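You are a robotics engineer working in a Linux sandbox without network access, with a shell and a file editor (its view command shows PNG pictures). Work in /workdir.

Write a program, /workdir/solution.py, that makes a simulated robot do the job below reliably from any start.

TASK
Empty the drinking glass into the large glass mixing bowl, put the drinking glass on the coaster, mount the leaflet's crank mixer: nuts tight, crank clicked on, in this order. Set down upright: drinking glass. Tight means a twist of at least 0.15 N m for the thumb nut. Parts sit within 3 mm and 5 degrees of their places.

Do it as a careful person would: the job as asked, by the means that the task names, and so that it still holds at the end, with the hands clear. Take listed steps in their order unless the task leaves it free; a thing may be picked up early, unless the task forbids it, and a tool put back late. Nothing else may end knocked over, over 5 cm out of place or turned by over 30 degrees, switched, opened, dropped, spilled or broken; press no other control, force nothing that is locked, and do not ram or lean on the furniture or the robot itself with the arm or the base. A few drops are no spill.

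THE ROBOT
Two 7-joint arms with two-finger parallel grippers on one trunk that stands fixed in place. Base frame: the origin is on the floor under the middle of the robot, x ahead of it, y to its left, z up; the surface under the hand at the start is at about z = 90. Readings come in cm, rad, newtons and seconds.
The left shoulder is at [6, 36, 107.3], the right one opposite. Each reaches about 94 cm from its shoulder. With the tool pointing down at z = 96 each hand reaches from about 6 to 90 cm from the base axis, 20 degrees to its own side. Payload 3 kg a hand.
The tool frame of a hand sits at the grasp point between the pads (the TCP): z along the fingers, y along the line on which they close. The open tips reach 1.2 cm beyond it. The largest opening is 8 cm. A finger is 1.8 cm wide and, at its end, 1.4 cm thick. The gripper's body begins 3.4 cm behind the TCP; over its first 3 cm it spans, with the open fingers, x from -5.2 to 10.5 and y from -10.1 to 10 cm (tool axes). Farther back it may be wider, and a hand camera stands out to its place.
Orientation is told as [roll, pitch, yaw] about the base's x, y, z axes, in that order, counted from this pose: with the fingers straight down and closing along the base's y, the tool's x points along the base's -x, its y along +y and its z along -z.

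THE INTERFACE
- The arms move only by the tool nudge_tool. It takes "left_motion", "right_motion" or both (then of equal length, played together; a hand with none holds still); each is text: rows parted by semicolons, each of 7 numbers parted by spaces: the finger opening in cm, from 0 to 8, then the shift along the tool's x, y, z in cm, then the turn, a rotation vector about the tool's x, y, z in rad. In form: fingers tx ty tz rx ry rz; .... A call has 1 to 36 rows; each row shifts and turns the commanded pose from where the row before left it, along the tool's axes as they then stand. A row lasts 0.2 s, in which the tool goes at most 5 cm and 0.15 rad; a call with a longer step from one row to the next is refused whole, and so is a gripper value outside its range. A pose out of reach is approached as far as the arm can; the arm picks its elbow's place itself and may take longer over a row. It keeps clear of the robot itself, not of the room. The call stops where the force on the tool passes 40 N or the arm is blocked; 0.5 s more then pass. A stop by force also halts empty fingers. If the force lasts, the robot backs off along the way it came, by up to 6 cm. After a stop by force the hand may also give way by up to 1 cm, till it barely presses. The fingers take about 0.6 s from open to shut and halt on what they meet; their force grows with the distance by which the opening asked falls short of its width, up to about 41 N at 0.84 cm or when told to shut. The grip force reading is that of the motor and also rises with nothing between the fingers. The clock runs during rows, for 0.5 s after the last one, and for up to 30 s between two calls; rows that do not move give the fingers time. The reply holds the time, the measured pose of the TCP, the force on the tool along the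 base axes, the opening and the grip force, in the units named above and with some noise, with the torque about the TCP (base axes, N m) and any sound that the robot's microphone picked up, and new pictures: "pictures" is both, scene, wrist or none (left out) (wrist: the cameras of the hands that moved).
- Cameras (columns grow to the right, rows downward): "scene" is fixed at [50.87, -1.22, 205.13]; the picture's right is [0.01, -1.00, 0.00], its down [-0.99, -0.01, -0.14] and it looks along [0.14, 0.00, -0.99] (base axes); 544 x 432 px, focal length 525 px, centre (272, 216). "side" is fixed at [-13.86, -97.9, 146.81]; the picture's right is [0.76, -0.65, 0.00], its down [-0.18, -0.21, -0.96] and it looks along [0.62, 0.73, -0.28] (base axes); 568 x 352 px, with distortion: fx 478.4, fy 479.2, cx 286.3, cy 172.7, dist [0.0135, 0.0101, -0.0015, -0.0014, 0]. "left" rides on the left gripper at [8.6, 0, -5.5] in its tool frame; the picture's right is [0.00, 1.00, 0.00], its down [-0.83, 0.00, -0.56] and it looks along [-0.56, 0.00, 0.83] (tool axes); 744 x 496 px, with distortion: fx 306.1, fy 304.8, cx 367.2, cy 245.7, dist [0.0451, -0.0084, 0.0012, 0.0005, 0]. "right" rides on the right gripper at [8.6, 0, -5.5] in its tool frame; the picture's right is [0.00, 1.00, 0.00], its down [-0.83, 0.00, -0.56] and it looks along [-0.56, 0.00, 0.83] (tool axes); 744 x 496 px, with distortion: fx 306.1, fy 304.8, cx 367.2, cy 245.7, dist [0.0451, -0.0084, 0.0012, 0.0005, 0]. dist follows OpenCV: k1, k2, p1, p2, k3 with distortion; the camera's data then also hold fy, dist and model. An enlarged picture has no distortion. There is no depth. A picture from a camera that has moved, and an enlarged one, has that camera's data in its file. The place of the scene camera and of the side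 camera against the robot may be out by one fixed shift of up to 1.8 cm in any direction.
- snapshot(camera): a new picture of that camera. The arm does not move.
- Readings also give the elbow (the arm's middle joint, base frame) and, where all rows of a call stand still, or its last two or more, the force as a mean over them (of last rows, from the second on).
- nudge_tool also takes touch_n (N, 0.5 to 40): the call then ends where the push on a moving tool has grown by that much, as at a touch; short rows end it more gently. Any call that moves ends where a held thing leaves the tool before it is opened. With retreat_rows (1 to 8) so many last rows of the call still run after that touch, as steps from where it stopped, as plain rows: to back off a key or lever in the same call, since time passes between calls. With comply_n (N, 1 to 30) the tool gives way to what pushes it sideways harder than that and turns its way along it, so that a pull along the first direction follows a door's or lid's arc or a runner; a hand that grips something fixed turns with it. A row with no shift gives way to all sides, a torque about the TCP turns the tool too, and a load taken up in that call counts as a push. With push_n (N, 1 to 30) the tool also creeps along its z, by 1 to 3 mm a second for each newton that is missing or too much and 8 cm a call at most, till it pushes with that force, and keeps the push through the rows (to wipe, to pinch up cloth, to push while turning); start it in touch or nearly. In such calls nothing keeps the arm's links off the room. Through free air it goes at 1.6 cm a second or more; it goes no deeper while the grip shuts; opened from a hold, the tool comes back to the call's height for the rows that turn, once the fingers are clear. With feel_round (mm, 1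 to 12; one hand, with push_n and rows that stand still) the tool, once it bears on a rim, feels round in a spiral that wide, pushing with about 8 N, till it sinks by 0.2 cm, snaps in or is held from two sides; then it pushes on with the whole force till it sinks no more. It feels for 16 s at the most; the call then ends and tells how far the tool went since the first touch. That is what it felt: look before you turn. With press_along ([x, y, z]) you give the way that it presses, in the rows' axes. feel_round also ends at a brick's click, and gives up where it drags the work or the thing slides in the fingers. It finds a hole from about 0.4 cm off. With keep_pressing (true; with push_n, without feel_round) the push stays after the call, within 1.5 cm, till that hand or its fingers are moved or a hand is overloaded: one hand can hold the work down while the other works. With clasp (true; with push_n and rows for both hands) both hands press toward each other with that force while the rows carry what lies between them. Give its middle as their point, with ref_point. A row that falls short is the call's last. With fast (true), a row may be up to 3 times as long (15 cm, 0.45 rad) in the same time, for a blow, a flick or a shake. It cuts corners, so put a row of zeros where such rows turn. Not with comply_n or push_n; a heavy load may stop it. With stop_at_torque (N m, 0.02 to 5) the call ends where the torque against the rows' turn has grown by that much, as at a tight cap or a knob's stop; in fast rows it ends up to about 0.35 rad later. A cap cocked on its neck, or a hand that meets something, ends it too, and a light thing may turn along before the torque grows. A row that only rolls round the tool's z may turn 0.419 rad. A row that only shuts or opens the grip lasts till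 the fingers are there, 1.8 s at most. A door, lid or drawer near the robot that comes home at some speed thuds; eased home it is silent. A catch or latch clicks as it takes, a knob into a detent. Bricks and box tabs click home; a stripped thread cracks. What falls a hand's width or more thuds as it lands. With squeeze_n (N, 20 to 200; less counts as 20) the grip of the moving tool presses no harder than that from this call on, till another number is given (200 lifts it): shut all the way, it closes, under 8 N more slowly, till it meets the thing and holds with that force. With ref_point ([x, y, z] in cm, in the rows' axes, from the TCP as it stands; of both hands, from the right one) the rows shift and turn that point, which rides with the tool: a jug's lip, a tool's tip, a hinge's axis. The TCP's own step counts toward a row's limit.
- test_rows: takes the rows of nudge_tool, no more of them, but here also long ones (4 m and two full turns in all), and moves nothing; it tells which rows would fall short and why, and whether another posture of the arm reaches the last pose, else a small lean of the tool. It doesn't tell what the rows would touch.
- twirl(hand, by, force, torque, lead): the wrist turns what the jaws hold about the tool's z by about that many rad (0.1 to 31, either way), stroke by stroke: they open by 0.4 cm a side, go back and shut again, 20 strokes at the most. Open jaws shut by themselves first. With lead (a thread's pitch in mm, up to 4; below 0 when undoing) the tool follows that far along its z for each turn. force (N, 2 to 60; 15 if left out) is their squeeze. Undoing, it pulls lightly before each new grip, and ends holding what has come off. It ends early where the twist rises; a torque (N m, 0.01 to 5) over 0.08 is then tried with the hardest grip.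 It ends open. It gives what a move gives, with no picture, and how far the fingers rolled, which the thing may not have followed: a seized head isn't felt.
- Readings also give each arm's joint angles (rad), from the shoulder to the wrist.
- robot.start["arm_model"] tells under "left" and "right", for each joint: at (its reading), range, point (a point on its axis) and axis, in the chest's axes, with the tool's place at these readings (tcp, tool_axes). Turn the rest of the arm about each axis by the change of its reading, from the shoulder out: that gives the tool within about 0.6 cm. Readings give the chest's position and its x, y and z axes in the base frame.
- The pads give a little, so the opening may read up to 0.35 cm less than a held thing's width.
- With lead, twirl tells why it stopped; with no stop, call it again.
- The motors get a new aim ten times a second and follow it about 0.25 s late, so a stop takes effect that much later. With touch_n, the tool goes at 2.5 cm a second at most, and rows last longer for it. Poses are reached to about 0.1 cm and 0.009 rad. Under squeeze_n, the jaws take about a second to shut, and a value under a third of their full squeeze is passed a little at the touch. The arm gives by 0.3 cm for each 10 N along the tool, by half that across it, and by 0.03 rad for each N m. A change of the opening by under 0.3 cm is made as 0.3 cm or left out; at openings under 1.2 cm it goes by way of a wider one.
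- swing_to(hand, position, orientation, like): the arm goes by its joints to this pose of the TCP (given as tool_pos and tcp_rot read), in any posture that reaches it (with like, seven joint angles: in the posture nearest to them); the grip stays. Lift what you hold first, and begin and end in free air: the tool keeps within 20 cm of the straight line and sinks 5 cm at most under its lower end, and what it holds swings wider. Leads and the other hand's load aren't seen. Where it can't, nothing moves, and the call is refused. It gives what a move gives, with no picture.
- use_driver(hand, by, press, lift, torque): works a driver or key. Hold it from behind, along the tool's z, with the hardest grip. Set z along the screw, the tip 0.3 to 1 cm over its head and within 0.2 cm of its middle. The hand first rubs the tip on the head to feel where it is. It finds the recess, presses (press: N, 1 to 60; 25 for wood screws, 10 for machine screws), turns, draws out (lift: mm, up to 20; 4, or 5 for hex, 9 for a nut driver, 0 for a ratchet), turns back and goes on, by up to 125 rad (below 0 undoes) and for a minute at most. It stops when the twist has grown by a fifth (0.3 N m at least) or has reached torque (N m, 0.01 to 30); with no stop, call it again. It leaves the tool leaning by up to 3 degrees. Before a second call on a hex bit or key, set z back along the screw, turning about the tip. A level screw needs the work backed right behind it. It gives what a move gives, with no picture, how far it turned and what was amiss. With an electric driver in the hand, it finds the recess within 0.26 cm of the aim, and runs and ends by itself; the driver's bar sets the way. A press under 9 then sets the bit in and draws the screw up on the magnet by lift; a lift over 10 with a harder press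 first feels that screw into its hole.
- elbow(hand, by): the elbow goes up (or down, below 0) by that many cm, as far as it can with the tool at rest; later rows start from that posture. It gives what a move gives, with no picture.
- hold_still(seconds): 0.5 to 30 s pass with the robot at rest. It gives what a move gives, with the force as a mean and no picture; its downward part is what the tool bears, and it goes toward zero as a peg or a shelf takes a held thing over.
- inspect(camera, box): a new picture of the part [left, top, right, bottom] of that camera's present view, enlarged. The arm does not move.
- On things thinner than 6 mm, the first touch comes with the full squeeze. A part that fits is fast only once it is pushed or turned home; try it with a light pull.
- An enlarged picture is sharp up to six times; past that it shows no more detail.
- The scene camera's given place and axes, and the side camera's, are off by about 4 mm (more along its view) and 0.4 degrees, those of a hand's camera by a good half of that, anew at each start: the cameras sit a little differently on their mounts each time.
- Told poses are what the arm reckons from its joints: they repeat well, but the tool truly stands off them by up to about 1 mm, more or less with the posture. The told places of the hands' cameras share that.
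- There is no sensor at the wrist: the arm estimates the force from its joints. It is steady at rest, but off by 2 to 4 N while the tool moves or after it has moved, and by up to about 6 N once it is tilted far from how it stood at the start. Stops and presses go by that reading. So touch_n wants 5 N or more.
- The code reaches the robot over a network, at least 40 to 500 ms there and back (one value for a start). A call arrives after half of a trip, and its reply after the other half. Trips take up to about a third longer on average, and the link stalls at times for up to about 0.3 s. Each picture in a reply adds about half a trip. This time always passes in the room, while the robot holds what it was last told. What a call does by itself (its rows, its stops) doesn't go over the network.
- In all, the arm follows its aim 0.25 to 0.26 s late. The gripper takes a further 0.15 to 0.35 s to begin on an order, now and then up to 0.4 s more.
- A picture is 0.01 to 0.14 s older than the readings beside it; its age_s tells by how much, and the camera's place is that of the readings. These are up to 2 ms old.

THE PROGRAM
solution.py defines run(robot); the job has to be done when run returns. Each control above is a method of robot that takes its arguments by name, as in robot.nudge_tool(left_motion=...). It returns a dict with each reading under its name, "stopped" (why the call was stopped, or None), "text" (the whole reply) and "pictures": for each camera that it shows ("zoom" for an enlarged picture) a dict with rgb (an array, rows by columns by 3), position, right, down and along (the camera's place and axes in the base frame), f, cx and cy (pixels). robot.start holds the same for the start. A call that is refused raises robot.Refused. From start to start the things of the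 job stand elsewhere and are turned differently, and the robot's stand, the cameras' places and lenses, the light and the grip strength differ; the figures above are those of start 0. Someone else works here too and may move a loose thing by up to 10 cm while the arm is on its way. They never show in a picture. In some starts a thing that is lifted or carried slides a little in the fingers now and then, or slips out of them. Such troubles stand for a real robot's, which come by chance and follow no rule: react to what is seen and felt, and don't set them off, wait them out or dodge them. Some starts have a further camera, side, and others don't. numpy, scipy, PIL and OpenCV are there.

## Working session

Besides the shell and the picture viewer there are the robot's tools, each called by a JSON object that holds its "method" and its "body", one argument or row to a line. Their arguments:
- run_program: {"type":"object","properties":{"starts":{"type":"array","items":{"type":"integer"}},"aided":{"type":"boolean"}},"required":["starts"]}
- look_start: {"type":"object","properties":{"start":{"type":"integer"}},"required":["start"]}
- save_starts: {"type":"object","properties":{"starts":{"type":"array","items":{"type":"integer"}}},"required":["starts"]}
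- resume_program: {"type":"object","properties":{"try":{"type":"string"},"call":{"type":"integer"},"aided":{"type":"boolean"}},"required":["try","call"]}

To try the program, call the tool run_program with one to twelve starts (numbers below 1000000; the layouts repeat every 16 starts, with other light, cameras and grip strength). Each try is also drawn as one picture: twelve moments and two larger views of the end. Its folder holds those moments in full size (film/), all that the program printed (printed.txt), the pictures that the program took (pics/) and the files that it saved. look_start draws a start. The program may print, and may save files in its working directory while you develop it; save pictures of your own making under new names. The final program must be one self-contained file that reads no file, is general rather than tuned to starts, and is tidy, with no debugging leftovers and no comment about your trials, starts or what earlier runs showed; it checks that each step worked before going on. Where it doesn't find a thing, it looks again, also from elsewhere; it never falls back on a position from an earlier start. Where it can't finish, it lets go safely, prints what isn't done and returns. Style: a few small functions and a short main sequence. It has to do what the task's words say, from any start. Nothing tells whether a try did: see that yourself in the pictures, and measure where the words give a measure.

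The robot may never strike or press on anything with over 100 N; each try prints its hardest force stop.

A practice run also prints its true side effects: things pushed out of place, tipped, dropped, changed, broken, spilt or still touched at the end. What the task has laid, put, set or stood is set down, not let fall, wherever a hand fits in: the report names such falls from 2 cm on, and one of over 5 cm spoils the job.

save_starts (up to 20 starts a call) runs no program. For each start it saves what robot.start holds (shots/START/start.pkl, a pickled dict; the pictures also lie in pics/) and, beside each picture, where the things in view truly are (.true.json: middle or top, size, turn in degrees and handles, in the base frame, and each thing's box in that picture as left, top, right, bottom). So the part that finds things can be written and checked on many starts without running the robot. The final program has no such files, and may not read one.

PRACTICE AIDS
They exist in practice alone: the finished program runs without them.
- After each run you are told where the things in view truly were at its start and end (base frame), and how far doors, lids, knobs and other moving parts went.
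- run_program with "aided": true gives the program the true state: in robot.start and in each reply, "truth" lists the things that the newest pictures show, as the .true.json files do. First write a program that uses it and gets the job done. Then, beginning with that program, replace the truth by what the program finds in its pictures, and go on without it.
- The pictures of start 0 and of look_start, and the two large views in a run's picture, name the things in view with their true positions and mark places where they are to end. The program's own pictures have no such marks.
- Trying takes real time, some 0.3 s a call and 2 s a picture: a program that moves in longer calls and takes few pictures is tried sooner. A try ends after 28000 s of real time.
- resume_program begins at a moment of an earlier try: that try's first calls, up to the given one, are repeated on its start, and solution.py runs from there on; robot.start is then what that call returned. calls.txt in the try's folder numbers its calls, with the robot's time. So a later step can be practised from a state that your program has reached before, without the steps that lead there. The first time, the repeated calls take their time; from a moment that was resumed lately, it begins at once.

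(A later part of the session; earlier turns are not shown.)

```bash
cd /workdir; cat src/c_vis.py src/d_find.py
```

```text
# ---------------------------------------------------------------- pictures

class View:
    """A picture with its camera's pose and the things that may hide others in it."""

    def __init__(self, picture, correction=np.eye(4), screens=()):
        self.camera = correction @ frame([picture[key] for key in ('right', 'down', 'along')], picture['position'])
        self.eye = place(self.camera)
        self.focal = np.array([picture['f'], picture.get('fy', picture['f'])])
        self.centre = np.array([picture['cx'], picture['cy']]) - 0.5
        self.lens = picture.get('dist', np.zeros(5))
        self.image = np.log(picture['rgb'].astype(np.float32) + 16)
        self.screens, self.layers = list(screens), {}

    def project(self, points):
        local = (points - self.eye) @ self.camera[:3, :3]
        x, y = np.moveaxis((local[..., :2] / np.maximum(local[..., 2:], 0.1)).clip(-2, 2), -1, 0)
        k1, k2, p1, p2, _ = self.lens
        r2 = x * x + y * y
        scale = 1 + k1 * r2 + k2 * r2 * r2 + 2 * (p1 * y + p2 * x)
        return (np.stack([x * scale + p2 * r2, y * scale + p1 * r2], -1) * self.focal + self.centre).astype(np.float32)

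    def sees(self, points, screens=()):
        pixels = self.project(points)
        seen = ((pixels > 2) & (pixels < np.array(self.image.shape[1::-1]) - 3)).all(1)
        for shape, pose in [*self.screens, *screens]:
            seen[seen] = ~shape.hides(apply(inv(pose), points[seen]), apply(inv(pose), self.eye), 0.06)
        return seen

    def sample(self, pixels, level=0):
        """The log colours at the pixels, blurred over some 2 ** (level / 2) of them."""
        if level not in self.layers:
            self.layers[level] = cv2.GaussianBlur(self.image, None, 0.7 * 2 ** (level / 2))
        return cv2.remap(self.layers[level], pixels, None, cv2.INTER_LINEAR, borderMode=cv2.BORDER_REPLICATE)


OFFSETS = np.arange(-13, 14)


def match_edges(shape, pose, view, spread, screens=()):
    """For each edge sample in view: its place, the direction across it, how far off the
    picture shows an edge, that edge's strength (0 to 1) and the length that the sample stands for."""
    index, on_outline = shape.outline(apply(inv(pose), view.eye))
    seen = view.sees(apply(pose, shape.edges[index, :3]), screens)
    edges, tones, on_outline = shape.edges[index[seen]], shape.tones[index[seen]], on_outline[seen]
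    if len(edges) < 3:
        return np.zeros((0, 9))
    points, tangents = apply(pose, edges[:, :3]), edges[:, 3:6] @ pose[:3, :3].T
    rays = points - view.eye
    across = np.cross(unit(rays), tangents)
    lengths = edges[:, 12] * norm(across, axis=1)
    across = unit(across) * np.sign((across * ((edges[:, 6:9] + edges[:, 9:12]) @ pose[:3, :3].T)).sum(1) + 1e-9)[:, None]
    pixel = np.median(rays @ view.camera[:3, 2]) / view.focal[0]
    step = max(spread / 4, 0.6 * pixel, 0.05 * (tones == RIM).any())
    lines = points[:, None] + OFFSETS[:, None] * step * across[:, None]
    level = int(max(0, 2 * np.log2(step / pixel / 0.7)))
    slide = 2 * step * tangents[:, None]
    before, after = view.sample(view.project(lines - slide), level), view.sample(view.project(lines + slide), level)
    colours = (before + after + view.sample(view.project(lines), level)) / 3
    change = colours[:, 4:] - colours[:, :-4]
    tone = np.where(on_outline | (tones == RIM), tones, PLAIN)[:, None]
    ridge = cv2.blur(colours.mean(2), (3, 1))
    ridge = cv2.morphologyEx(ridge, cv2.MORPH_BLACKHAT, np.ones((1, int(0.45 / step) * 2 + 3)))[:, 2:-2]
    response = np.select([tone == DARK, tone == RED, tone == RIM],
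                         [change.mean(2), change[..., 1] - change[..., 0], cv2.blur(ridge, (int(0.15 / step) * 2 + 1, 1))],
                         norm(change, axis=2) / 1.7)
    left, middle, right = response[:, :-2], response[:, 1:-1], response[:, 2:]
    contrast = (middle - 0.5 * norm(after - before, axis=2)[:, 3:-3] / 1.7).clip(0)
    strength = np.where((middle > left) & (middle >= right), contrast ** 2, 0)
    strength /= strength + np.where(tone == PLAIN, 0.07, 0.2) ** 2
    offsets = step * (OFFSETS[3:-3] + ((left - right) / (2 * (left + right - 2 * middle) - 1e-9)).clip(-0.5, 0.5))
    best = np.arange(len(points)), (strength * np.exp(-0.5 * (offsets / (6 * step)) ** 2)).argmax(1)
    return np.c_[points, across, offsets[best], strength[best], lengths]


def support(matches, tolerance):
    """The share of a shape's visible edges that the pictures bear out."""
    agree = matches[:, 7] * np.exp(-0.5 * (matches[:, 6] / tolerance) ** 2)
    return agree @ matches[:, 8] / (matches[:, 8].sum() + 2)


def fit(shape, guess, views, doubt, spreads=(0.5, 0.25, 0.12, 0.06), axes=None, screens=()):
    """The pose near guess that suits the views best, and its support.

    doubt: how far guess may be off along and about the axes (the base's, if none are given)."""
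    axes = shift(*place(guess)) if axes is None else axes
    change, pose = np.zeros(6), guess
    for spread in np.repeat(spreads, 2):
        matches = np.vstack([match_edges(shape, pose, view, spread, screens) for view in views])
        points, across = apply(inv(axes), matches[:, :3]), matches[:, 3:6] @ axes[:3, :3]
        slopes, step = np.c_[across, np.cross(points - change[:3], across)], np.zeros(6)
        for _ in range(4):
            left = matches[:, 6] - slopes @ step
            weights = matches[:, 7] * matches[:, 8] / (1 + (left / spread * 1.5) ** 2) ** 2 / spread ** 2
            prior = np.asarray(doubt, float) ** -2
            step = np.linalg.solve((slopes.T * weights) @ slopes + np.diag(prior),
                                   (slopes.T * weights) @ matches[:, 6] - prior * change)
        change = change + step
        pose = axes @ shift(*change[:3]) @ turn(change[3:]) @ inv(axes) @ guess
    matches[:, 6] -= slopes @ step
    return pose, support(matches, max(spreads[-1], 0.08))


# ---------------------------------------------------------------- finding things

CELL = 0.3
GRID = np.stack(np.meshgrid(np.arange(26, 116, CELL), np.arange(-72, 72, CELL), indexing='ij'), -1)


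def stands_out(colours, size, how):
    return cv2.morphologyEx(colours.mean(2), how, np.ones((int(size / CELL) | 1,) * 2))


CUES = {
    'dark': lambda c: stands_out(c, 6, cv2.MORPH_BLACKHAT) * 2.5 - 0.8,
    'line': lambda c: stands_out(c, 1.2, cv2.MORPH_BLACKHAT) * 5 - 0.2,
    'faint line': lambda c: stands_out(c, 1.2, cv2.MORPH_BLACKHAT) * 16 - 0.5,
    'busy': lambda c: stands_out(c, 1.6, cv2.MORPH_GRADIENT) * 12 - 1.6,
    'white': lambda c: c.mean(2) * 1.5 + 0.3,
    'red': lambda c: (c @ [1, -1, 0] - abs(c @ [0, 1, -1])) * 2.5,
    'tan': lambda c: c @ [2.5, 0, -2.5],
    'green': lambda c: np.where(abs(c @ [1, 0, -1]) < 0.3, c @ [-8, 16, -8] + 0.2, 0),
}


def overhead(views, z, cue):
    """A map of how strongly the views show a cue at height z."""
    points = np.dstack([GRID, np.full(GRID.shape[:2], z)])
    coarse = points[2::4, 2::4]
    total, count = 0, 0.5
    for view in views:
        seen = view.sees(coarse.reshape(-1, 3)).reshape(coarse.shape[:2]) & (norm(coarse - view.eye, axis=2) < 62)
        seen = cv2.resize(seen.astype(np.float32), GRID.shape[1::-1]) > 0.99
        colours = view.sample(view.project(points), 1)
        total = total + seen * CUES[cue](colours - np.median(colours[seen][::7], axis=0)).clip(0, 1)
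        count = count + seen
    return (total / count).astype(np.float32)


def peaks(chart, size, count, least=0.1):
    """Poses on the table where a map looks like a ring or disc (outer, inner radius) or a bar ([length, width])."""
    bar = isinstance(size, list)
    span = np.arange(-(reach := int((norm(size) / 2 if bar else size[0]) / CELL) + 6), reach + 1) * CELL
    x, y = np.meshgrid(span, span, indexing='ij')
    yaws = np.linspace(0, pi, int(size[0] * max(1, 2 / size[1])), endpoint=False) if bar else [0.0]
    scores = []
    for yaw in yaws:
        if bar:
            out = np.maximum(abs(x * cos(yaw) + y * sin(yaw)) - size[0] / 2, abs(y * cos(yaw) - x * sin(yaw)) - size[1] / 2)
        else:
            out = np.maximum(np.hypot(x, y) - size[0], size[1] - np.hypot(x, y))
        inside, around = (out <= 0) & (out > -2.5), (out > 0.3) & (out < 1.5)
        scores.append(cv2.filter2D(chart, -1, (inside / inside.sum() - around / around.sum()).astype(np.float32)))
    best, found = np.max(scores, 0), []
    while len(found) < count and best.max() > least:
        at = np.unravel_index(best.argmax(), best.shape)
        found.append(shift(*GRID[at], TABLE) @ turn(Z, yaws[int(np.argmax([score[at] for score in scores]))]))
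        best[norm(GRID - GRID[at], axis=2) < max(2, 0.3 * size[0])] = 0
    return found


ROUND = ('beater', 'nut', 'glass', 'bowl', 'side bowl', 'coaster')
TUMBLING = ('beater', 'crank')
MATS = {'mixer board': 0.8, 'crank board': 0.8, 'coaster': 0.6}


def all_ways(pose, count):
    return [turn(Z, angle) @ pose for angle in np.arange(count) * 2 * pi / count]


def resting(kind, pose):
    """The pose, moved so that such a thing stands with its middle on the origin."""
    points = apply(pose, SHAPES[kind].corners)
    return shift(*-(points.min(0) + points.max(0))[:2] / 2, -points[:, 2].min()) @ pose


def stands_level(kind, pose):
    return kind not in TUMBLING and pose[2, 2] > 0.994


def doubt_of(kind, pose):
    """How far a thing may be off a known pose, along and about the base's axes."""
    return [0.6, 0.6, 0.08, 0.004, 0.004, 0.1] if stands_level(kind, pose) else [0.6, 0.6, 0.2, 0.09, 0.09, 0.1]


FALLEN_NUT = [pose for tilt, count in ((0.78, 8), (pi / 2, 8), (pi, 1)) for pose in all_ways(resting('nut', turn(Y, tilt)), count)]


class Thing:
    """base: the thing on which it has been seated, if any."""

    def __init__(self, kind, pose, score=1.0):
        self.kind, self.shape, self.pose, self.score = kind, SHAPES[kind], pose, score
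        self.base, self.tight = None, False

    def settle(self, things):
        """Lets the thing rest on the table or a mat, and gives a lying beater a level y axis."""
        if self.kind != 'beater' and self.pose[2, 2] > 0.994:
            self.pose = shift(*self.at) @ turn(Z, heading(self.pose[:3, 0]))
        points = apply(self.pose, self.shape.corners)
        heights = points[:, 2] - TABLE
        for mat in [thing for thing in things if thing.kind in MATS and self.kind not in MATS]:
            heights -= MATS[mat.kind] * (abs(apply(inv(mat.pose), points)[:, :2]) < mat.shape.corners.max(0)[:2]).all(1)
        if abs(heights.min()) < 0.7 and not self.hangs:
            self.pose = shift(z=-heights.min()) @ self.pose
        if self.kind == 'beater' and not self.hangs:
            self.pose = self.pose @ turn(Z, heading(-self.pose[2]))

    def refit(self, views, doubt, screens, axes=None, guess=None):
        """The pose near the known one that suits the views, and its support. A round thing keeps its spin."""
        guess = self.pose if guess is None else guess
        pose, score = fit(self.shape, guess, views, doubt, axes=axes, screens=screens)
        return pose @ turn(Z, rotvec(inv(pose) @ guess)[2] * (self.kind in ROUND)), score

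    def search(self, views, screens):
        """The best of the fits from the known pose and, if that has little support, from poses round it."""
        finds = [self.refit(views, doubt_of(self.kind, self.pose), screens)]
        if finds[0][1] < 0.62:
            guesses = [shift(*apply(spin, 0.5 * X)) @ self.pose for spin in all_ways(shift(), 6)]
            if self.kind in TUMBLING:
                guesses += [about(self.at, turn(Z, angle)) @ self.pose for angle in (0.2, -0.2)]
            if self.kind == 'nut' and not self.base:
                foot = shift(*self.middle[:2], apply(self.pose, self.shape.corners)[:, 2].min())
                guesses += [foot @ rest for rest in (shift(), *FALLEN_NUT)]
            finds += [self.refit(views, doubt_of(self.kind, guess), screens, guess=guess) for guess in guesses]
        return max(finds, key=lambda find: find[1] + 0.03 * (find is finds[0]))

    def distance(self, pose):
        """How far the thing is from a pose, at its farthest corner."""
        return norm(apply(self.pose, self.shape.corners) - apply(pose, self.shape.corners), axis=1).max()

    @property
    def hangs(self):
        return self.kind == 'beater' and self.pose[2, 2] > 0.7

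    @property
    def at(self):
        return place(self.pose)

    @property
    def middle(self):
        return apply(self.pose, self.shape.cloud.mean(0))


# For each kind: the cue that shows it, at what height and size, the number of places to try,
# the poses that it may have there, and how far it may then be off in height and in tilt.
LOOKS = {
    'bowl': [('line', 10.2, (11.5, 10.9), 2, [shift()], 0.15, 0.003)],
    'side bowl': [('line', 8.9, (10, 9.4), 4, [shift()], 0.15, 0.003)],
    'leaflet': [('faint line', 0, [42, 1], 8, [turn(Z, -pi / 2) @ shift(9.65, y) for y in range(-13, 14)], 0.1, 0.003)],
    'mixer board': [('green', 0.8, [34, 23], 3, all_ways(shift(), 2), 0.1, 0.003)],
    'crank board': [('green', 0.8, [15, 13], 4, all_ways(shift(), 4), 0.1, 0.003)],
    'bridge': [('white', 3, [21.6, 4.8], 5, [shift(x, 0, 2.8) for x in range(-5, 6)], 0.5, 0.03)],
    'gearbox': [('red', 1.3, [19.2, 4], 3, [shift(z=0.6)], 0.5, 0.03)],
    'glass': [('line', 10.8, (4.25, 3.7), 4, [shift(z=0.2)], 0.3, 0.003)],
    'coaster': [('tan', 0.6, (4.8, 0), 4, [shift()], 0.1, 0.003)],
    'beater': [('dark', 1.9, (1.5, 0), 14, all_ways(shift(z=2.3) @ turn(Y, 1.5) @ shift(z=0.55), 16), 0.5, 0.1),
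               ('dark', 11.2, (1.9, 0), 8, [shift(z=11.2), shift(z=10.4)], 0.5, 0.2)],
    'crank': [('dark', 1.9, (1.5, 0), 14, all_ways(shift(-5.6, 0, 0.7), 18)
               + all_ways(shift(z=1.9) @ turn(X, 1.43) @ shift(-5.6, 0, -3), 18)
               + all_ways(shift(z=1.9) @ turn(X, -1.43) @ shift(-5.6, 0, -3), 18), 0.4, 0.08)],
    'nut': [('dark', 1.9, (1.5, 0), 14, [shift(z=0.6)], 0.5, 0.02)],
    'fallen nut': [('dark', 1.9, (1.5, 0), 14, [shift(z=0.6) @ pose for pose in FALLEN_NUT], 0.5, 0.1)],
}


OPAQUE = ('leaflet', 'mixer board', 'bridge', 'gearbox')


def screens_of(things):
    return [(thing.shape, thing.pose) for thing in things if thing.kind in OPAQUE]


def best_views(views, point, count, screens):
    clear = [view for view in views if view.sees(point + np.eye(3) + 0.3 * Z, screens).all()]
    return sorted(clear, key=lambda view: norm(view.eye - point))[:count]


def candidates(kind, looks, views, known, spots):
    """Fits of a kind at the places where its cue shows. spots keeps the places found for each cue."""
    shape, screens, rough = SHAPES[kind], screens_of(known), []
    for cue, z, size, count, poses, rise, tilt in looks:
        if (key := (cue, z, str(size))) not in spots:
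            spots[key] = peaks(overhead(views, TABLE + z, cue), size, count, 0.2 if cue == 'dark' else 0.02)
        for spot in spots[key]:
            near = best_views(views, place(spot) + z * Z, 5, screens if cue == 'dark' else ())
            if len(near) < 2:
                continue
            guesses = sorted([spot @ pose for pose in poses], key=lambda guess: -support(np.vstack(
                [match_edges(shape, guess, view, 0.3) for view in near[:2]]), 0.3))
            doubt = [1.5, 1.5, rise, tilt, tilt, 0.2]
            rough += [(*fit(shape, guess, near[:3], doubt, (0.7, 0.35), screens=screens), near, doubt)
                      for guess in guesses[:3]]
    rough = [trial for trial in sorted(rough, key=lambda trial: -trial[1])
             if np.mean([view.sees(apply(trial[0], shape.edges[::5, :3]), screens) for view in trial[2]]) > 0.25]
    return [Thing(kind, *fit(shape, pose, near, doubt, (0.3, 0.2, 0.12), screens=screens))
            for pose, _, near, doubt in rough[:12 if kind == 'beater' else 6]]


# What is sought, in this order; the kinds of which there are two; the support that a find needs.
SOUGHT = [['bowl', 'side bowl'], ['leaflet'], ['mixer board'], ['crank board'], ['bridge'], ['gearbox'], ['coaster'],
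          ['glass'], ['crank', 'nut', 'beater'], ['fallen nut']]
TWINS = ('side bowl', 'nut', 'beater')
NEEDED = {'bowl': 0.25, 'side bowl': 0.22, 'leaflet': 0.3, 'mixer board': 0.35, 'crank board': 0.4, 'bridge': 0.45,
          'gearbox': 0.38, 'coaster': 0.35, 'glass': 0.3, 'crank': 0.4, 'nut': 0.36, 'beater': 0.25}


def overlap(one, other):
    points = apply(inv(other.pose) @ one.pose, one.shape.edges[::3, :3])
    if one.kind == other.kind or 'bowl' in one.kind and 'bowl' in other.kind:
        return norm(one.middle - other.middle) < (2 if one.kind in ('nut', 'beater') else 10)
    return other.kind not in MATS and other.shape.distance(points, 0) < -0.4


def find_things(views, known):
    """The known things and all others that the views show."""
    def lacking(kind):
        return sum(thing.kind == kind for thing in things) < 1 + (kind in TWINS)
    things, spots = list(known), {}
    for group in SOUGHT:
        finds = [thing for name in group if lacking(kind := name.removeprefix('fallen '))
                 for thing in candidates(kind, LOOKS[name], views, things, spots)]
        for thing in sorted(finds, key=lambda find: -find.score):
            if lacking(thing.kind) and thing.score > NEEDED[thing.kind] and not any(overlap(thing, other) for other in things):
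                thing.settle(things)
                things.append(thing)
    return things


def find_clutter(views, things):
    """The spots of the table on which something else lies, and places where it is bare."""
    busy = GRID[::3, ::3][overhead(views, TABLE + 1, 'busy')[::3, ::3] > 0.55]
    unknown = busy[cKDTree(busy).query(busy, 8)[0][:, -1] < 2]
    for thing in things:
        distances = cKDTree(apply(thing.pose, thing.shape.cloud)[:, :2]).query(unknown)[0]
        unknown = unknown[distances > (2 if 'board' in thing.kind else 6)]
    taken = cKDTree(np.vstack([busy, *[apply(thing.pose, thing.shape.cloud)[:, :2] for thing in things]]))
    places = np.array(list(product(range(35, 56, 4), range(-32, 33, 4))))
    return unknown, places[taken.query(places)[0] > 9]
```

```bash
cd /workdir; cat src/e_arm.py src/f_plan.py
```

```text
# ---------------------------------------------------------------- the arms

HOME = [0, -0.8, -0.2, 2.3, -0.1, 1.6, -0.1]


class Arm:
    """An arm with its kinematics, its camera and the thing that it holds.

    grip: the held thing's pose in the tool's frame. exit: the way out while the hand is round a thing at rest."""

    def __init__(self, robot, side):
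        start, model = robot.start, robot.start['arm_model'][side]
        chest = frame(start['chest axes'], start['chest position'])
        self.robot, self.side, self.sign = robot, side, 1 if side == 'left' else -1
        self.zero, self.limits = np.array(model['at']), np.array(model['range']) + [0.1, -0.1]
        self.limits[3, 0] = 0.6
        self.pivots, self.axes = apply(chest, model['point']), unit(np.array(model['axis'])) @ chest[:3, :3].T
        self.twists = np.array([np.pad(np.cross(axis, [X, Y, Z, -pivot]).T, ((0, 1), (0, 0)))
                                for axis, pivot in zip(self.axes, self.pivots)])
        self.tip = chest @ frame(model['tool_axes'], model['tcp'])
        self.park = tool_pose((35, 45 * self.sign, 125))
        self.held = self.grasp = self.grip = None
        self.opening, self.correction, self.exit = 8.0, np.eye(4), []
        self.read(start)

    def read(self, reply):
        self.reply, self.joints = reply, np.array(reply[self.side + '_joint angles'])
        self.pose = tool_pose(reply[self.side + '_tool_pos'], *reply[self.side + '_tcp_rot'][::-1])
        self.width = reply[self.side + '_opening']
        if self.held:
            self.held.pose = self.pose @ self.grip
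        return reply

    def forward(self, joints):
        """The tool's pose and each joint's pivot and axis."""
        angles = (joints - self.zero)[:, None, None]
        turns = np.eye(4) + sin(angles) * self.twists + (1 - cos(angles)) * self.twists @ self.twists
        links = np.array(list(accumulate(turns, np.matmul)))
        pivots, axes = np.einsum('nij,knj->kni', links[:, :3, :3], [self.pivots, self.axes])
        return links[-1] @ self.tip, pivots + links[:, :3, 3], axes

    def solve(self, goal, joints):
        """The joint angles with which the arm comes to goal from these, or None."""
        for _ in range(14):
            pose, pivots, axes = self.forward(joints)
            error = np.r_[(place(goal) - place(pose)) / 30, rotvec(goal, pose)]
            if norm(error) < 0.003:
                return joints
            slopes = np.c_[np.cross(axes, place(pose) - pivots) / 30, axes]
            free = (2 * abs(self.limits.T - joints).min(0)).clip(0.05, 1)[:, None] * slopes
            step = free @ np.linalg.solve(slopes.T @ free + 1e-3 * np.eye(6), error * min(1, 0.4 / norm(error)))
            joints = (joints + step).clip(*self.limits.T)

    def stretch(self, tool):
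        """How far the wrist is from the shoulder."""
        return norm(apply(tool, -21 * Z) - self.pivots[0])

    def rows(self, way, step, angle):
        poses = [self.pose]
        for pose in way:
            poses += between(poses[-1], pose, step, angle)
        return [[*place(change), *rotvec(change)] for change in inv(poses[:-1]) @ poses[1:]]

    def motion(self, rows):
        return {self.side + '_motion': '; '.join(' '.join(f'{value:.4f}' for value in (self.opening, *row)) for row in rows)}

    def reaches(self, way):
        """Whether the robot says that the arm can follow a way from where it is."""
        rows = np.array(self.rows(way, 100, 2))[:36]
        allowed = (norm(rows[:, :3], axis=1).cumsum() < 390) & (norm(rows[:, 3:], axis=1).cumsum() < 12)
        return 'short' not in self.robot.test_rows(**self.motion(rows[allowed]))['text']

    def send(self, rows, **options):
        return self.read(self.robot.nudge_tool(**self.motion(rows), pictures='none', **options))

    def move(self, *way, step=4.0, angle=0.12, **options):
        """Goes through the poses. Tells whether it came through without a stop."""
        rows = self.rows(way, step, angle)
        for first in range(0, len(rows), 36):
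            if self.send(rows[first:first + 36], **options)['stopped']:
                return False
        return norm(place(self.pose) - place(way[-1])) < 1.5

    def go(self, *way, **options):
        if not self.move(*way, **options) and (self.reply['stopped'] or not self.move(way[-1], **options)):
            raise Trouble(f"the {self.side} arm fell short: {self.reply['stopped'] or 'out of reach'}")

    def feel(self, *way, step=0.25):
        """Goes gently through the poses, up to a touch. Tells how far short of the last one it stopped."""
        self.move(*way, step=step, angle=0.03, touch_n=6)
        return norm(place(self.pose) - place(way[-1]))

    def drag(self, move, force):
        """Shifts the hand with what it is round, up to a force. Tells how far it came."""
        start = place(self.pose)
        self.move(shift(*move) @ self.pose, step=0.4, touch_n=force)
        self.exit = [shift(*place(self.pose) - start) @ pose for pose in self.exit]
        return (place(self.pose) - start) * [1, 1, 0]

    def swing_home(self):
        """Rises clear of the table and goes by the joints to the parking place, in the usual posture."""
        self.move(shift(z=max(0, 123 - self.pose[2, 3])) @ self.pose)
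        if self.pose[2, 3] < 117:
            raise Trouble(f'the {self.side} arm cannot rise')
        self.read(self.robot.swing_to(hand=self.side, position=place(self.park).tolist(), orientation=[0, 0, 0], like=HOME))

    def spare_roll(self):
        """How far the wrist can still roll back and on about the tool's z."""
        tool, _, axes = self.forward(self.joints)
        return np.sort((self.limits[6] + [0.15, -0.15] - self.joints[6]) * np.sign(axes[6] @ tool[:3, 2]))

    def roll(self, angle, step=0.4, sink=0.0, **options):
        count = int(abs(angle) / step) + 1
        return self.send([(0, 0, sink, 0, 0, 0)] + [(0, 0, 0, 0, 0, angle / count)] * count, **options)

    def set_fingers(self, opening):
        self.opening = min(opening, 8)
        self.send(np.zeros((1, 6)))

    @property
    def load(self):
        return self.held and (self.held.shape, self.grip)

    def snapshot(self):
        return self.robot.snapshot(camera=self.side)['pictures'][self.side]

    def view(self, picture, pose, with_load=True):
        screens = [(fingers(round(self.width, 1)), pose)]
        if with_load and self.held and self.held.kind != 'glass':
            screens.append((self.held.shape, pose @ self.grip))
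        return View(picture, pose @ self.correction @ inv(pose), screens)

    def calibrate(self, shots):
        """Finds the camera's true place from pictures of the open fingers, each with the tool's pose."""
        views = [View(picture, inv(pose)) for picture, pose in shots]
        fits = [fit(OPEN_PADS, shift(*views[0].camera[:3, 2] * depth), views, [0.5] * 3 + [0.003] * 3,
                    (0.5, 0.25, 0.12, 0.06, 0.03), shift(*views[0].eye)) for depth in (0, -0.5, 0.5, -1, 1)]
        self.correction = inv(max(fits, key=lambda found: found[1])[0])


# ---------------------------------------------------------------- planning

# What a grasp is good for; each does for the ones before it as well.
SHOVE, CARRY, MOUNT = range(3)
# pose: of the tool in the part's frame. aside: how far to the side the hand comes down before it slides in.
Grasp = namedtuple('Grasp', 'pose width opening cost use aside')
# poses: those that a part may take in the frame of the base. depth: how far above them it hovers first.
Seat = namedtuple('Seat', 'base poses depth')
# way: to a hover near the part. entry: from there to the grasp. push: a shift to make instead of taking the part.
Plan = namedtuple('Plan', 'arm grasp way entry push', defaults=[None])
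ALL_ROUND = range(0, 360, 15)
REACH = 80.5


def either_side(middle, *offsets):
    return sorted({sign * middle + side * offset for offset in (0, *offsets) for sign in (1, -1) for side in (1, -1)})


def grasps(use, point, width, spins, leans, skews=(0,), backs=(0,), cost=0.0, spare=1.6, aside=0.0):
    """Ways to close on a point of a part. The hand is spun about the part's z, skewed about x,
    leans about its line of closing (degrees) and stands back along its fingers."""
    spins, skews, leans = [[(turn(axis, radians(angle)), abs(angle)) for angle in angles]
                           for axis, angles in ((Z, spins), (X, skews), (Y, leans))]
    centre, tips = shift(*point), [turn(Y, pi) @ shift(z=-back) for back in backs]
    return [Grasp(centre @ spun @ skewed @ leaning @ tip, width, min(width + spare, 8),
                  cost + min(skew, abs(skew - 90)) / 60 + (tip[2, 3] - backs[0]) / 2 + (use == MOUNT) * lean / 100, use, aside)
            for (spun, _), (skewed, skew), (leaning, lean), tip in product(spins, skews, leans, tips)]


def spares(shape, grasp):
    """Whether the open hand comes to a grasp without touching the part."""
    points = apply(inv(grasp.pose), shape.edges[::2, :3])
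    return min(fingers(grasp.opening).distance(np.r_[points, points + Z, points + 2 * Z], 1), PALM.distance(points, 1)) > 0.22


@lru_cache
def grasps_of(kind):
    level, across = [angle + 90 for angle in either_side(90, 10, 20)], either_side(90, *range(7, 57, 7))
    if kind == 'glass':
        sets = [grasps(MOUNT, (0, 0, 8.0), 7.8, ALL_ROUND, (0, 6, 12), aside=side) for side in (3.1, -3.1)]
    elif kind == 'bowl':
        sets = [grasps(MOUNT, apply(turn(Z, radians(spin)), (0, 11.1 * side, 9.6)), 0.5, [spin], [0], [-8 * side], spare=3)
                for spin, side in product(ALL_ROUND, (1, -1))]
    elif kind == 'bridge':
        sets = [grasps(MOUNT, (x, 0, 0), 4.8, (0, 180), either_side(0, 20), cost=abs(x) / 8, spare=2.2) for x in (0, 5, -5)]
    elif kind == 'gearbox':
        sets = [grasps(MOUNT, (0, 0, 2.1), 4, (0, 180), either_side(0, 15), spare=2),
                grasps(MOUNT, (0, 0, 4.7), 1, ALL_ROUND, either_side(0, 20), cost=0.5)]
    elif kind == 'nut':
        sets = [grasps(MOUNT, (0, 0, 1.45), 2.65, range(0, 360, 10), [0], spare=1.3),
                grasps(MOUNT, (0, 0, 1.1), 2.65, ALL_ROUND, either_side(20, 10), backs=[0.6], cost=0.3, spare=1.3),
                *[grasps(CARRY, (0, 0, z), 2.65, range(0, 360, 30), either_side(60, 4, 8, 14) + either_side(150, 4),
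                         backs=(0.6, 0.95), spare=1.3)
                  for z in (0.8, 1.1, 1.35)]]
    elif kind == 'crank':
        sets = [grasps(MOUNT, (0, 0, 1.5), 2.2, (0, 180), [0]),
                grasps(CARRY, (5.6, 0, 3.6), 2.35, either_side(90, 10, 20), either_side(75, 8, 16, 24, 32), backs=(0.3, 0.6)),
                *[grasps(CARRY, point, width, (90, -90), across, (80, 90, 100), (0.3, 0.6), 0.3)
                  for point, width in (((2.9, 0, 0.55), 1.1), ((0, 0, 0.95), 1.9), ((5.6, 0, 2.3), 4.6))]]
    else:
        sets = [*[grasps(MOUNT, (0, 0, z), 1.4, ALL_ROUND, either_side(lean), backs=[0.3 * (lean > 0)])
                  for lean, z in ((0, 1.95), (10, 1.8), (20, 1.85), (40, 1.9), (55, 1.82), (65, 1.77), (72, 1.72))],
                grasps(CARRY, (0, 0, 0.1), 3.7, level, across, either_side(0, 10, 20), (0.2, 0.7), 0.1, spare=1.3),
                grasps(CARRY, (0, 0, 1.75), 1.4, level, across, either_side(0, 12), [0.6], 0.5),
                grasps(CARRY, (0, 0, -2.65), 0.5, level, either_side(90, 7, 14), either_side(0, 12), [0.6], 0.4, spare=2),
                grasps(CARRY, (0, 0, -0.5), 1.8, (0, 180), across, range(69, 112, 7), [2.25], 0.7, spare=1.4),
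                grasps(CARRY, (0, 0, -7.2), 2.7, level, across, either_side(0, 9), (0.3, 0.7), 0.6, spare=2),
                grasps(SHOVE, (0, 0, -7), 2.7, level, across, either_side(36, 9, 18), (0.3, 0.7), spare=2.8)]
    return [grasp for grasp in sum(sets, []) if grasp.use == MOUNT or spares(SHAPES[kind], grasp)]


class Room:
    """Points on all that is in the way, and the test of moves against them."""

    def __init__(self, things, clutter, clutter_height):
        self.points = np.vstack([*[np.c_[clutter, np.full(len(clutter), TABLE + z)] for z in np.linspace(2, clutter_height, 3)],
                                 *[apply(thing.pose, thing.shape.cloud) for thing in things]])
        self.tree = cKDTree(self.points)
        self.ceiling = 2 + max(apply(thing.pose, thing.shape.corners)[:, 2].max() for thing in things if thing.kind != 'leaflet')

    def gap(self, shape, pose):
        corners = apply(pose, shape.corners)
        low, high = corners.min(0), corners.max(0)
        if low[2] < TABLE:
            return -1
        near = self.points[self.tree.query_ball_point((low + high) / 2, norm(high - low) / 2 + 1)]
        return shape.distance(apply(inv(pose), near[near[:, 2] > low[2] - 2]), min(1.5, low[2] - TABLE))

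    def hand_gap(self, tool, opening):
        return self.gap(PALM, tool) if self.gap(fingers(opening), tool) > 0.14 else -1

    def arm_gap(self, arm, joints):
        tool, pivots, _ = arm.forward(joints)
        balls = np.r_[[apply(tool, -21 * Z)], np.linspace(pivots[5], pivots[3], 6)]
        return np.minimum(self.tree.query(balls)[0], balls[:, 2] - TABLE).min() - 6.5

    def trace(self, arm, joints, way, opening, load=None, least=0.25):
        """The joint angles at the end of a way of tool poses, or None if it is blocked or out of reach.

        load: the shape of what is held and its pose in the hand."""
        legs = [between(*pair, 1.8, 0.12) for pair in zip(way, way[1:])]
        for pose in [pose for leg in legs for pose in leg[::-3][::-1]]:
            joints = arm.solve(pose, joints)
            if joints is None or joints[5] < 0.2 or self.arm_gap(arm, joints) < 0:
                return None
        for pose in sum(legs, [])[::-1]:
            if self.hand_gap(pose, opening) < least or load and self.gap(load[0], pose @ load[1]) < 0.1:
                return None
        return joints

    def raised(self, arm, tool, load=None):
        """The pose above tool at which the hand and its load pass over everything, drawn in to be in reach."""
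        corners = np.vstack([PALM.corners, 1.5 * Z, *([apply(load[1], load[0].corners)] if load else [])])
        tool = shift(z=max(0, self.ceiling - apply(tool, corners)[:, 2].min())) @ tool
        inward = unit((arm.pivots[0] - place(tool)) * [1, 1, 0])
        return shift(*inward * max(0, arm.stretch(tool) - 79) * 1.15) @ tool

    def route(self, arm, joints, start, end, opening, load=None, least=0.25):
        """A way from one tool pose to another, over the top if they are far apart, and the joint angles then, or None."""
        if norm(place(end) - place(start)) < 4 and norm(rotvec(end, start)) < 0.3:
            if (reached := self.trace(arm, joints, [start, end], opening, load, least)) is not None:
                return [end], reached
        first, last = self.raised(arm, start, load), self.raised(arm, end, load)
        middle = (place(first) + place(last) + place(arm.park)) / 3 * [1, 1, 0] + Z * max(first[2, 3], last[2, 3])
        for yaw in (None, 0, pi / 2, -pi / 2):
            via = [] if yaw is None else [self.raised(arm, tool_pose(middle, yaw), load)]
            way = [start, first, *via, last, end]
            if (reached := self.trace(arm, joints, way, opening, load, least)) is not None:
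                return way[1:], reached


def entries(tool, part_pose, grasp):
    """Ways by which the open hand may come to a grasp, as shifts of the tool."""
    along = tool[:3, 2]
    if grasp.aside:
        aside = np.cross(tool[:3, 1], -part_pose[:3, 2]) * grasp.aside
        return [[aside + 5 * Z, aside]]
    ways = [[-5 * along], [-3 * along], [-10 * along]]
    if abs(tool[2, 1]) < 0.2 and along[2] > -0.95:
        ways += [[4 * Z], [(0.5 * Z - 7 * unit(along * [1, 1, 0])), 0.5 * Z]]
    return ways


def plan_entry(room, arm, part, grasp, least):
    """The way to a hover near the part, the way on to the grasp and the joint angles there, or None."""
    tool = part.pose @ grasp.pose
    for steps in entries(tool, part.pose, grasp):
        entry = [shift(*step) @ tool for step in steps] + [tool]
        if room.hand_gap(entry[0], grasp.opening) > least and arm.stretch(entry[0]) < REACH:
            route = room.route(arm, arm.joints, arm.pose, entry[0], grasp.opening, None, least)
            if route and (joints := room.trace(arm, route[1], entry, grasp.opening, None, least)) is not None:
                return route[0], entry, joints


def plan_lift(room, arm, joints, tool, part, grip, width, least):
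    """The way up with a part, if need be first sideways, and the joint angles then, or None."""
    slides = [[1.3 * Z, (reach * cos(angle), reach * sin(angle), 1.3)] for reach in (3, 6, 10, 14) for angle in radians(ALL_ROUND)]
    for steps in [[10.5 * Z if part.hangs else 2.5 * Z], *slides]:
        lift = [shift(*step) @ tool for step in steps]
        if min(room.hand_gap(lift[-1], width), room.gap(part.shape, lift[-1] @ grip) + least - 0.1) > least:
            lift.append(room.raised(arm, lift[-1], (part.shape, grip)))
            if (reached := room.trace(arm, joints, [lift[0], *lift], width, (part.shape, grip), least)) is not None:
                return lift, reached


def release_opening(grasp):
    return min(grasp.width + 1, 8)


def plan_delivery(room, arm, joints, lead, shape, grip, grasp, seats, suits=None):
    """The seat, the part's pose on it and the way to a hover over that from the end of the way lead, or None."""
    opening, start, ranked = release_opening(grasp), lead[-1], []
    for seat in seats:
        for pose in seat.poses:
            tool = seat.base.pose @ pose @ inv(grip)
            way = [shift(z=seat.depth) @ tool, tool, *[shift(*step) @ tool for step in entries(tool, tool @ grip, grasp)[0][::-1]]]
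            if max(map(arm.stretch, way)) < REACH and (gap := room.hand_gap(tool, opening)) > 0.3:
                ranked.append((norm(rotvec(tool, start)) / 3 - gap, seat, pose, way))
    for _, seat, pose, way in sorted(ranked, key=lambda choice: choice[0])[:14]:
        route = room.route(arm, joints, start, way[0], grasp.width, (shape, grip))
        if route and room.trace(arm, route[1], way, opening) is not None and arm.reaches([*lead, *route[0], *way]):
            if not suits or suits(arm, grip, seat.base.pose @ pose):
                return seat, pose, route[0]


def open_grasps(arms, part, use, failed):
    """The arms and grasps for a part that are in reach, clear of the table and unlike the failed ones, handiest first."""
    choices = [grasp for grasp in grasps_of(part.kind) if grasp.use >= use]
    tools = part.pose @ np.array([grasp.pose for grasp in choices])
    usable = (tools[:, 2, 2] < -0.3) & ((tools[:, 2, :3] @ PALM.corners.T).min(1) + tools[:, 2, 3] > TABLE + 0.3)
    for tool in failed:
        usable &= norm((tools - tool) @ np.diag([6, 6, 6, 1]), axis=(1, 2)) > 2.5
    efforts = [grasp.cost for grasp in choices] + tools[:, 2, 2] + 0.1 * tools[:, 0, 0] + abs(tools[:, 2, 1])
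    ranked = []
    for arm in arms:
        stretch = norm(tools[:, :3, 3] - 21 * tools[:, :3, 2] - arm.pivots[0], axis=1)
        ranked += [(efforts[i] + max(0, stretch[i] - 60) / 40, arm, choices[i])
                   for i in np.flatnonzero(usable & (stretch < REACH))]
    return [(arm, grasp) for _, arm, grasp in sorted(ranked, key=lambda choice: choice[0])]


def plan_move(room, choices, part, seats, suits=None, margins=(1.0, 0.6, 0.3)):
    """The first of the choices of arm and grasp that takes a part to one of the seats, with most room, or None."""
    gaps = {}
    for least in margins:
        tries = 0
        for arm, grasp in choices:
            if id(grasp) not in gaps:
                gaps[id(grasp)] = room.hand_gap(part.pose @ grasp.pose, grasp.opening)
            if gaps[id(grasp)] < least or (tries := tries + 1) > 10 and tries % 5:
                continue
            if entry := plan_entry(room, arm, part, grasp, least):
                grip = inv(grasp.pose)
                lift = plan_lift(room, arm, entry[2], entry[1][-1], part, grip, grasp.width, least)
                if lift and plan_delivery(room, arm, lift[1], entry[0] + entry[1] + lift[0], part.shape, grip, grasp, seats, suits):
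                    return Plan(arm, grasp, *entry[:2])
            if tries > 80:
                break


def plan_shove(room, choices, part):
    """A plan that pushes a lying beater out into the open with the hand loosely round it, or None."""
    tall = cKDTree(room.points[room.points[:, 2] > TABLE + 7, :2])
    for least, (arm, grasp) in product((0.8, 0.3), choices):
        tool = part.pose @ grasp.pose
        if room.hand_gap(tool, grasp.opening) > least and (entry := plan_entry(room, arm, part, grasp, least)):
            pushes = [part.pose[:3, 1] * length + 0.1 * Z for length in (7, -7, 5, -5)]
            for push in sorted(pushes, key=lambda push: -tall.query((place(tool) + push)[:2])[0])[:2]:
                if room.trace(arm, entry[2], [tool, shift(*push) @ tool], grasp.opening, None, least) is not None:
                    return Plan(arm, grasp, *entry[:2], push)


def plan_pour(room, arm, grip, bowl):
    """The way to the bowl and the tool poses that tip the glass over it, away from the camera, or None."""
    load, tilts = (SHAPES['glass'], grip), np.arange(0, 109, 4)
    lip = shift(-4.06, 0, -10.8) @ turn(Z, -heading(-grip[0]))
    inward = unit((arm.pivots[0] - bowl.at) * [1, 1, 0])
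    for rise, draw, swing in product((0, 1.5, 3, 4.5), (0, 2.5, 5), radians([-60, -45, -75, -30, -90, 60, 45, 75])):
        way = [shift(*bowl.at + inward * (draw + np.interp(tilt, (0, 30), (6, 0)))
                     + Z * np.interp(tilt, (0, 65), (23.5, 15 + rise))) @ turn(Z, heading(inward) + swing)
               @ turn(Y, radians(tilt)) @ lip @ inv(grip) for tilt in tilts]
        if room.hand_gap(way[-1], 8) > 1 and (route := room.route(arm, arm.joints, arm.pose, way[0], 8, load)):
            if room.trace(arm, route[1], way, 8, load, 1) is not None and arm.reaches(route[0] + way):
                return route[0], way
```

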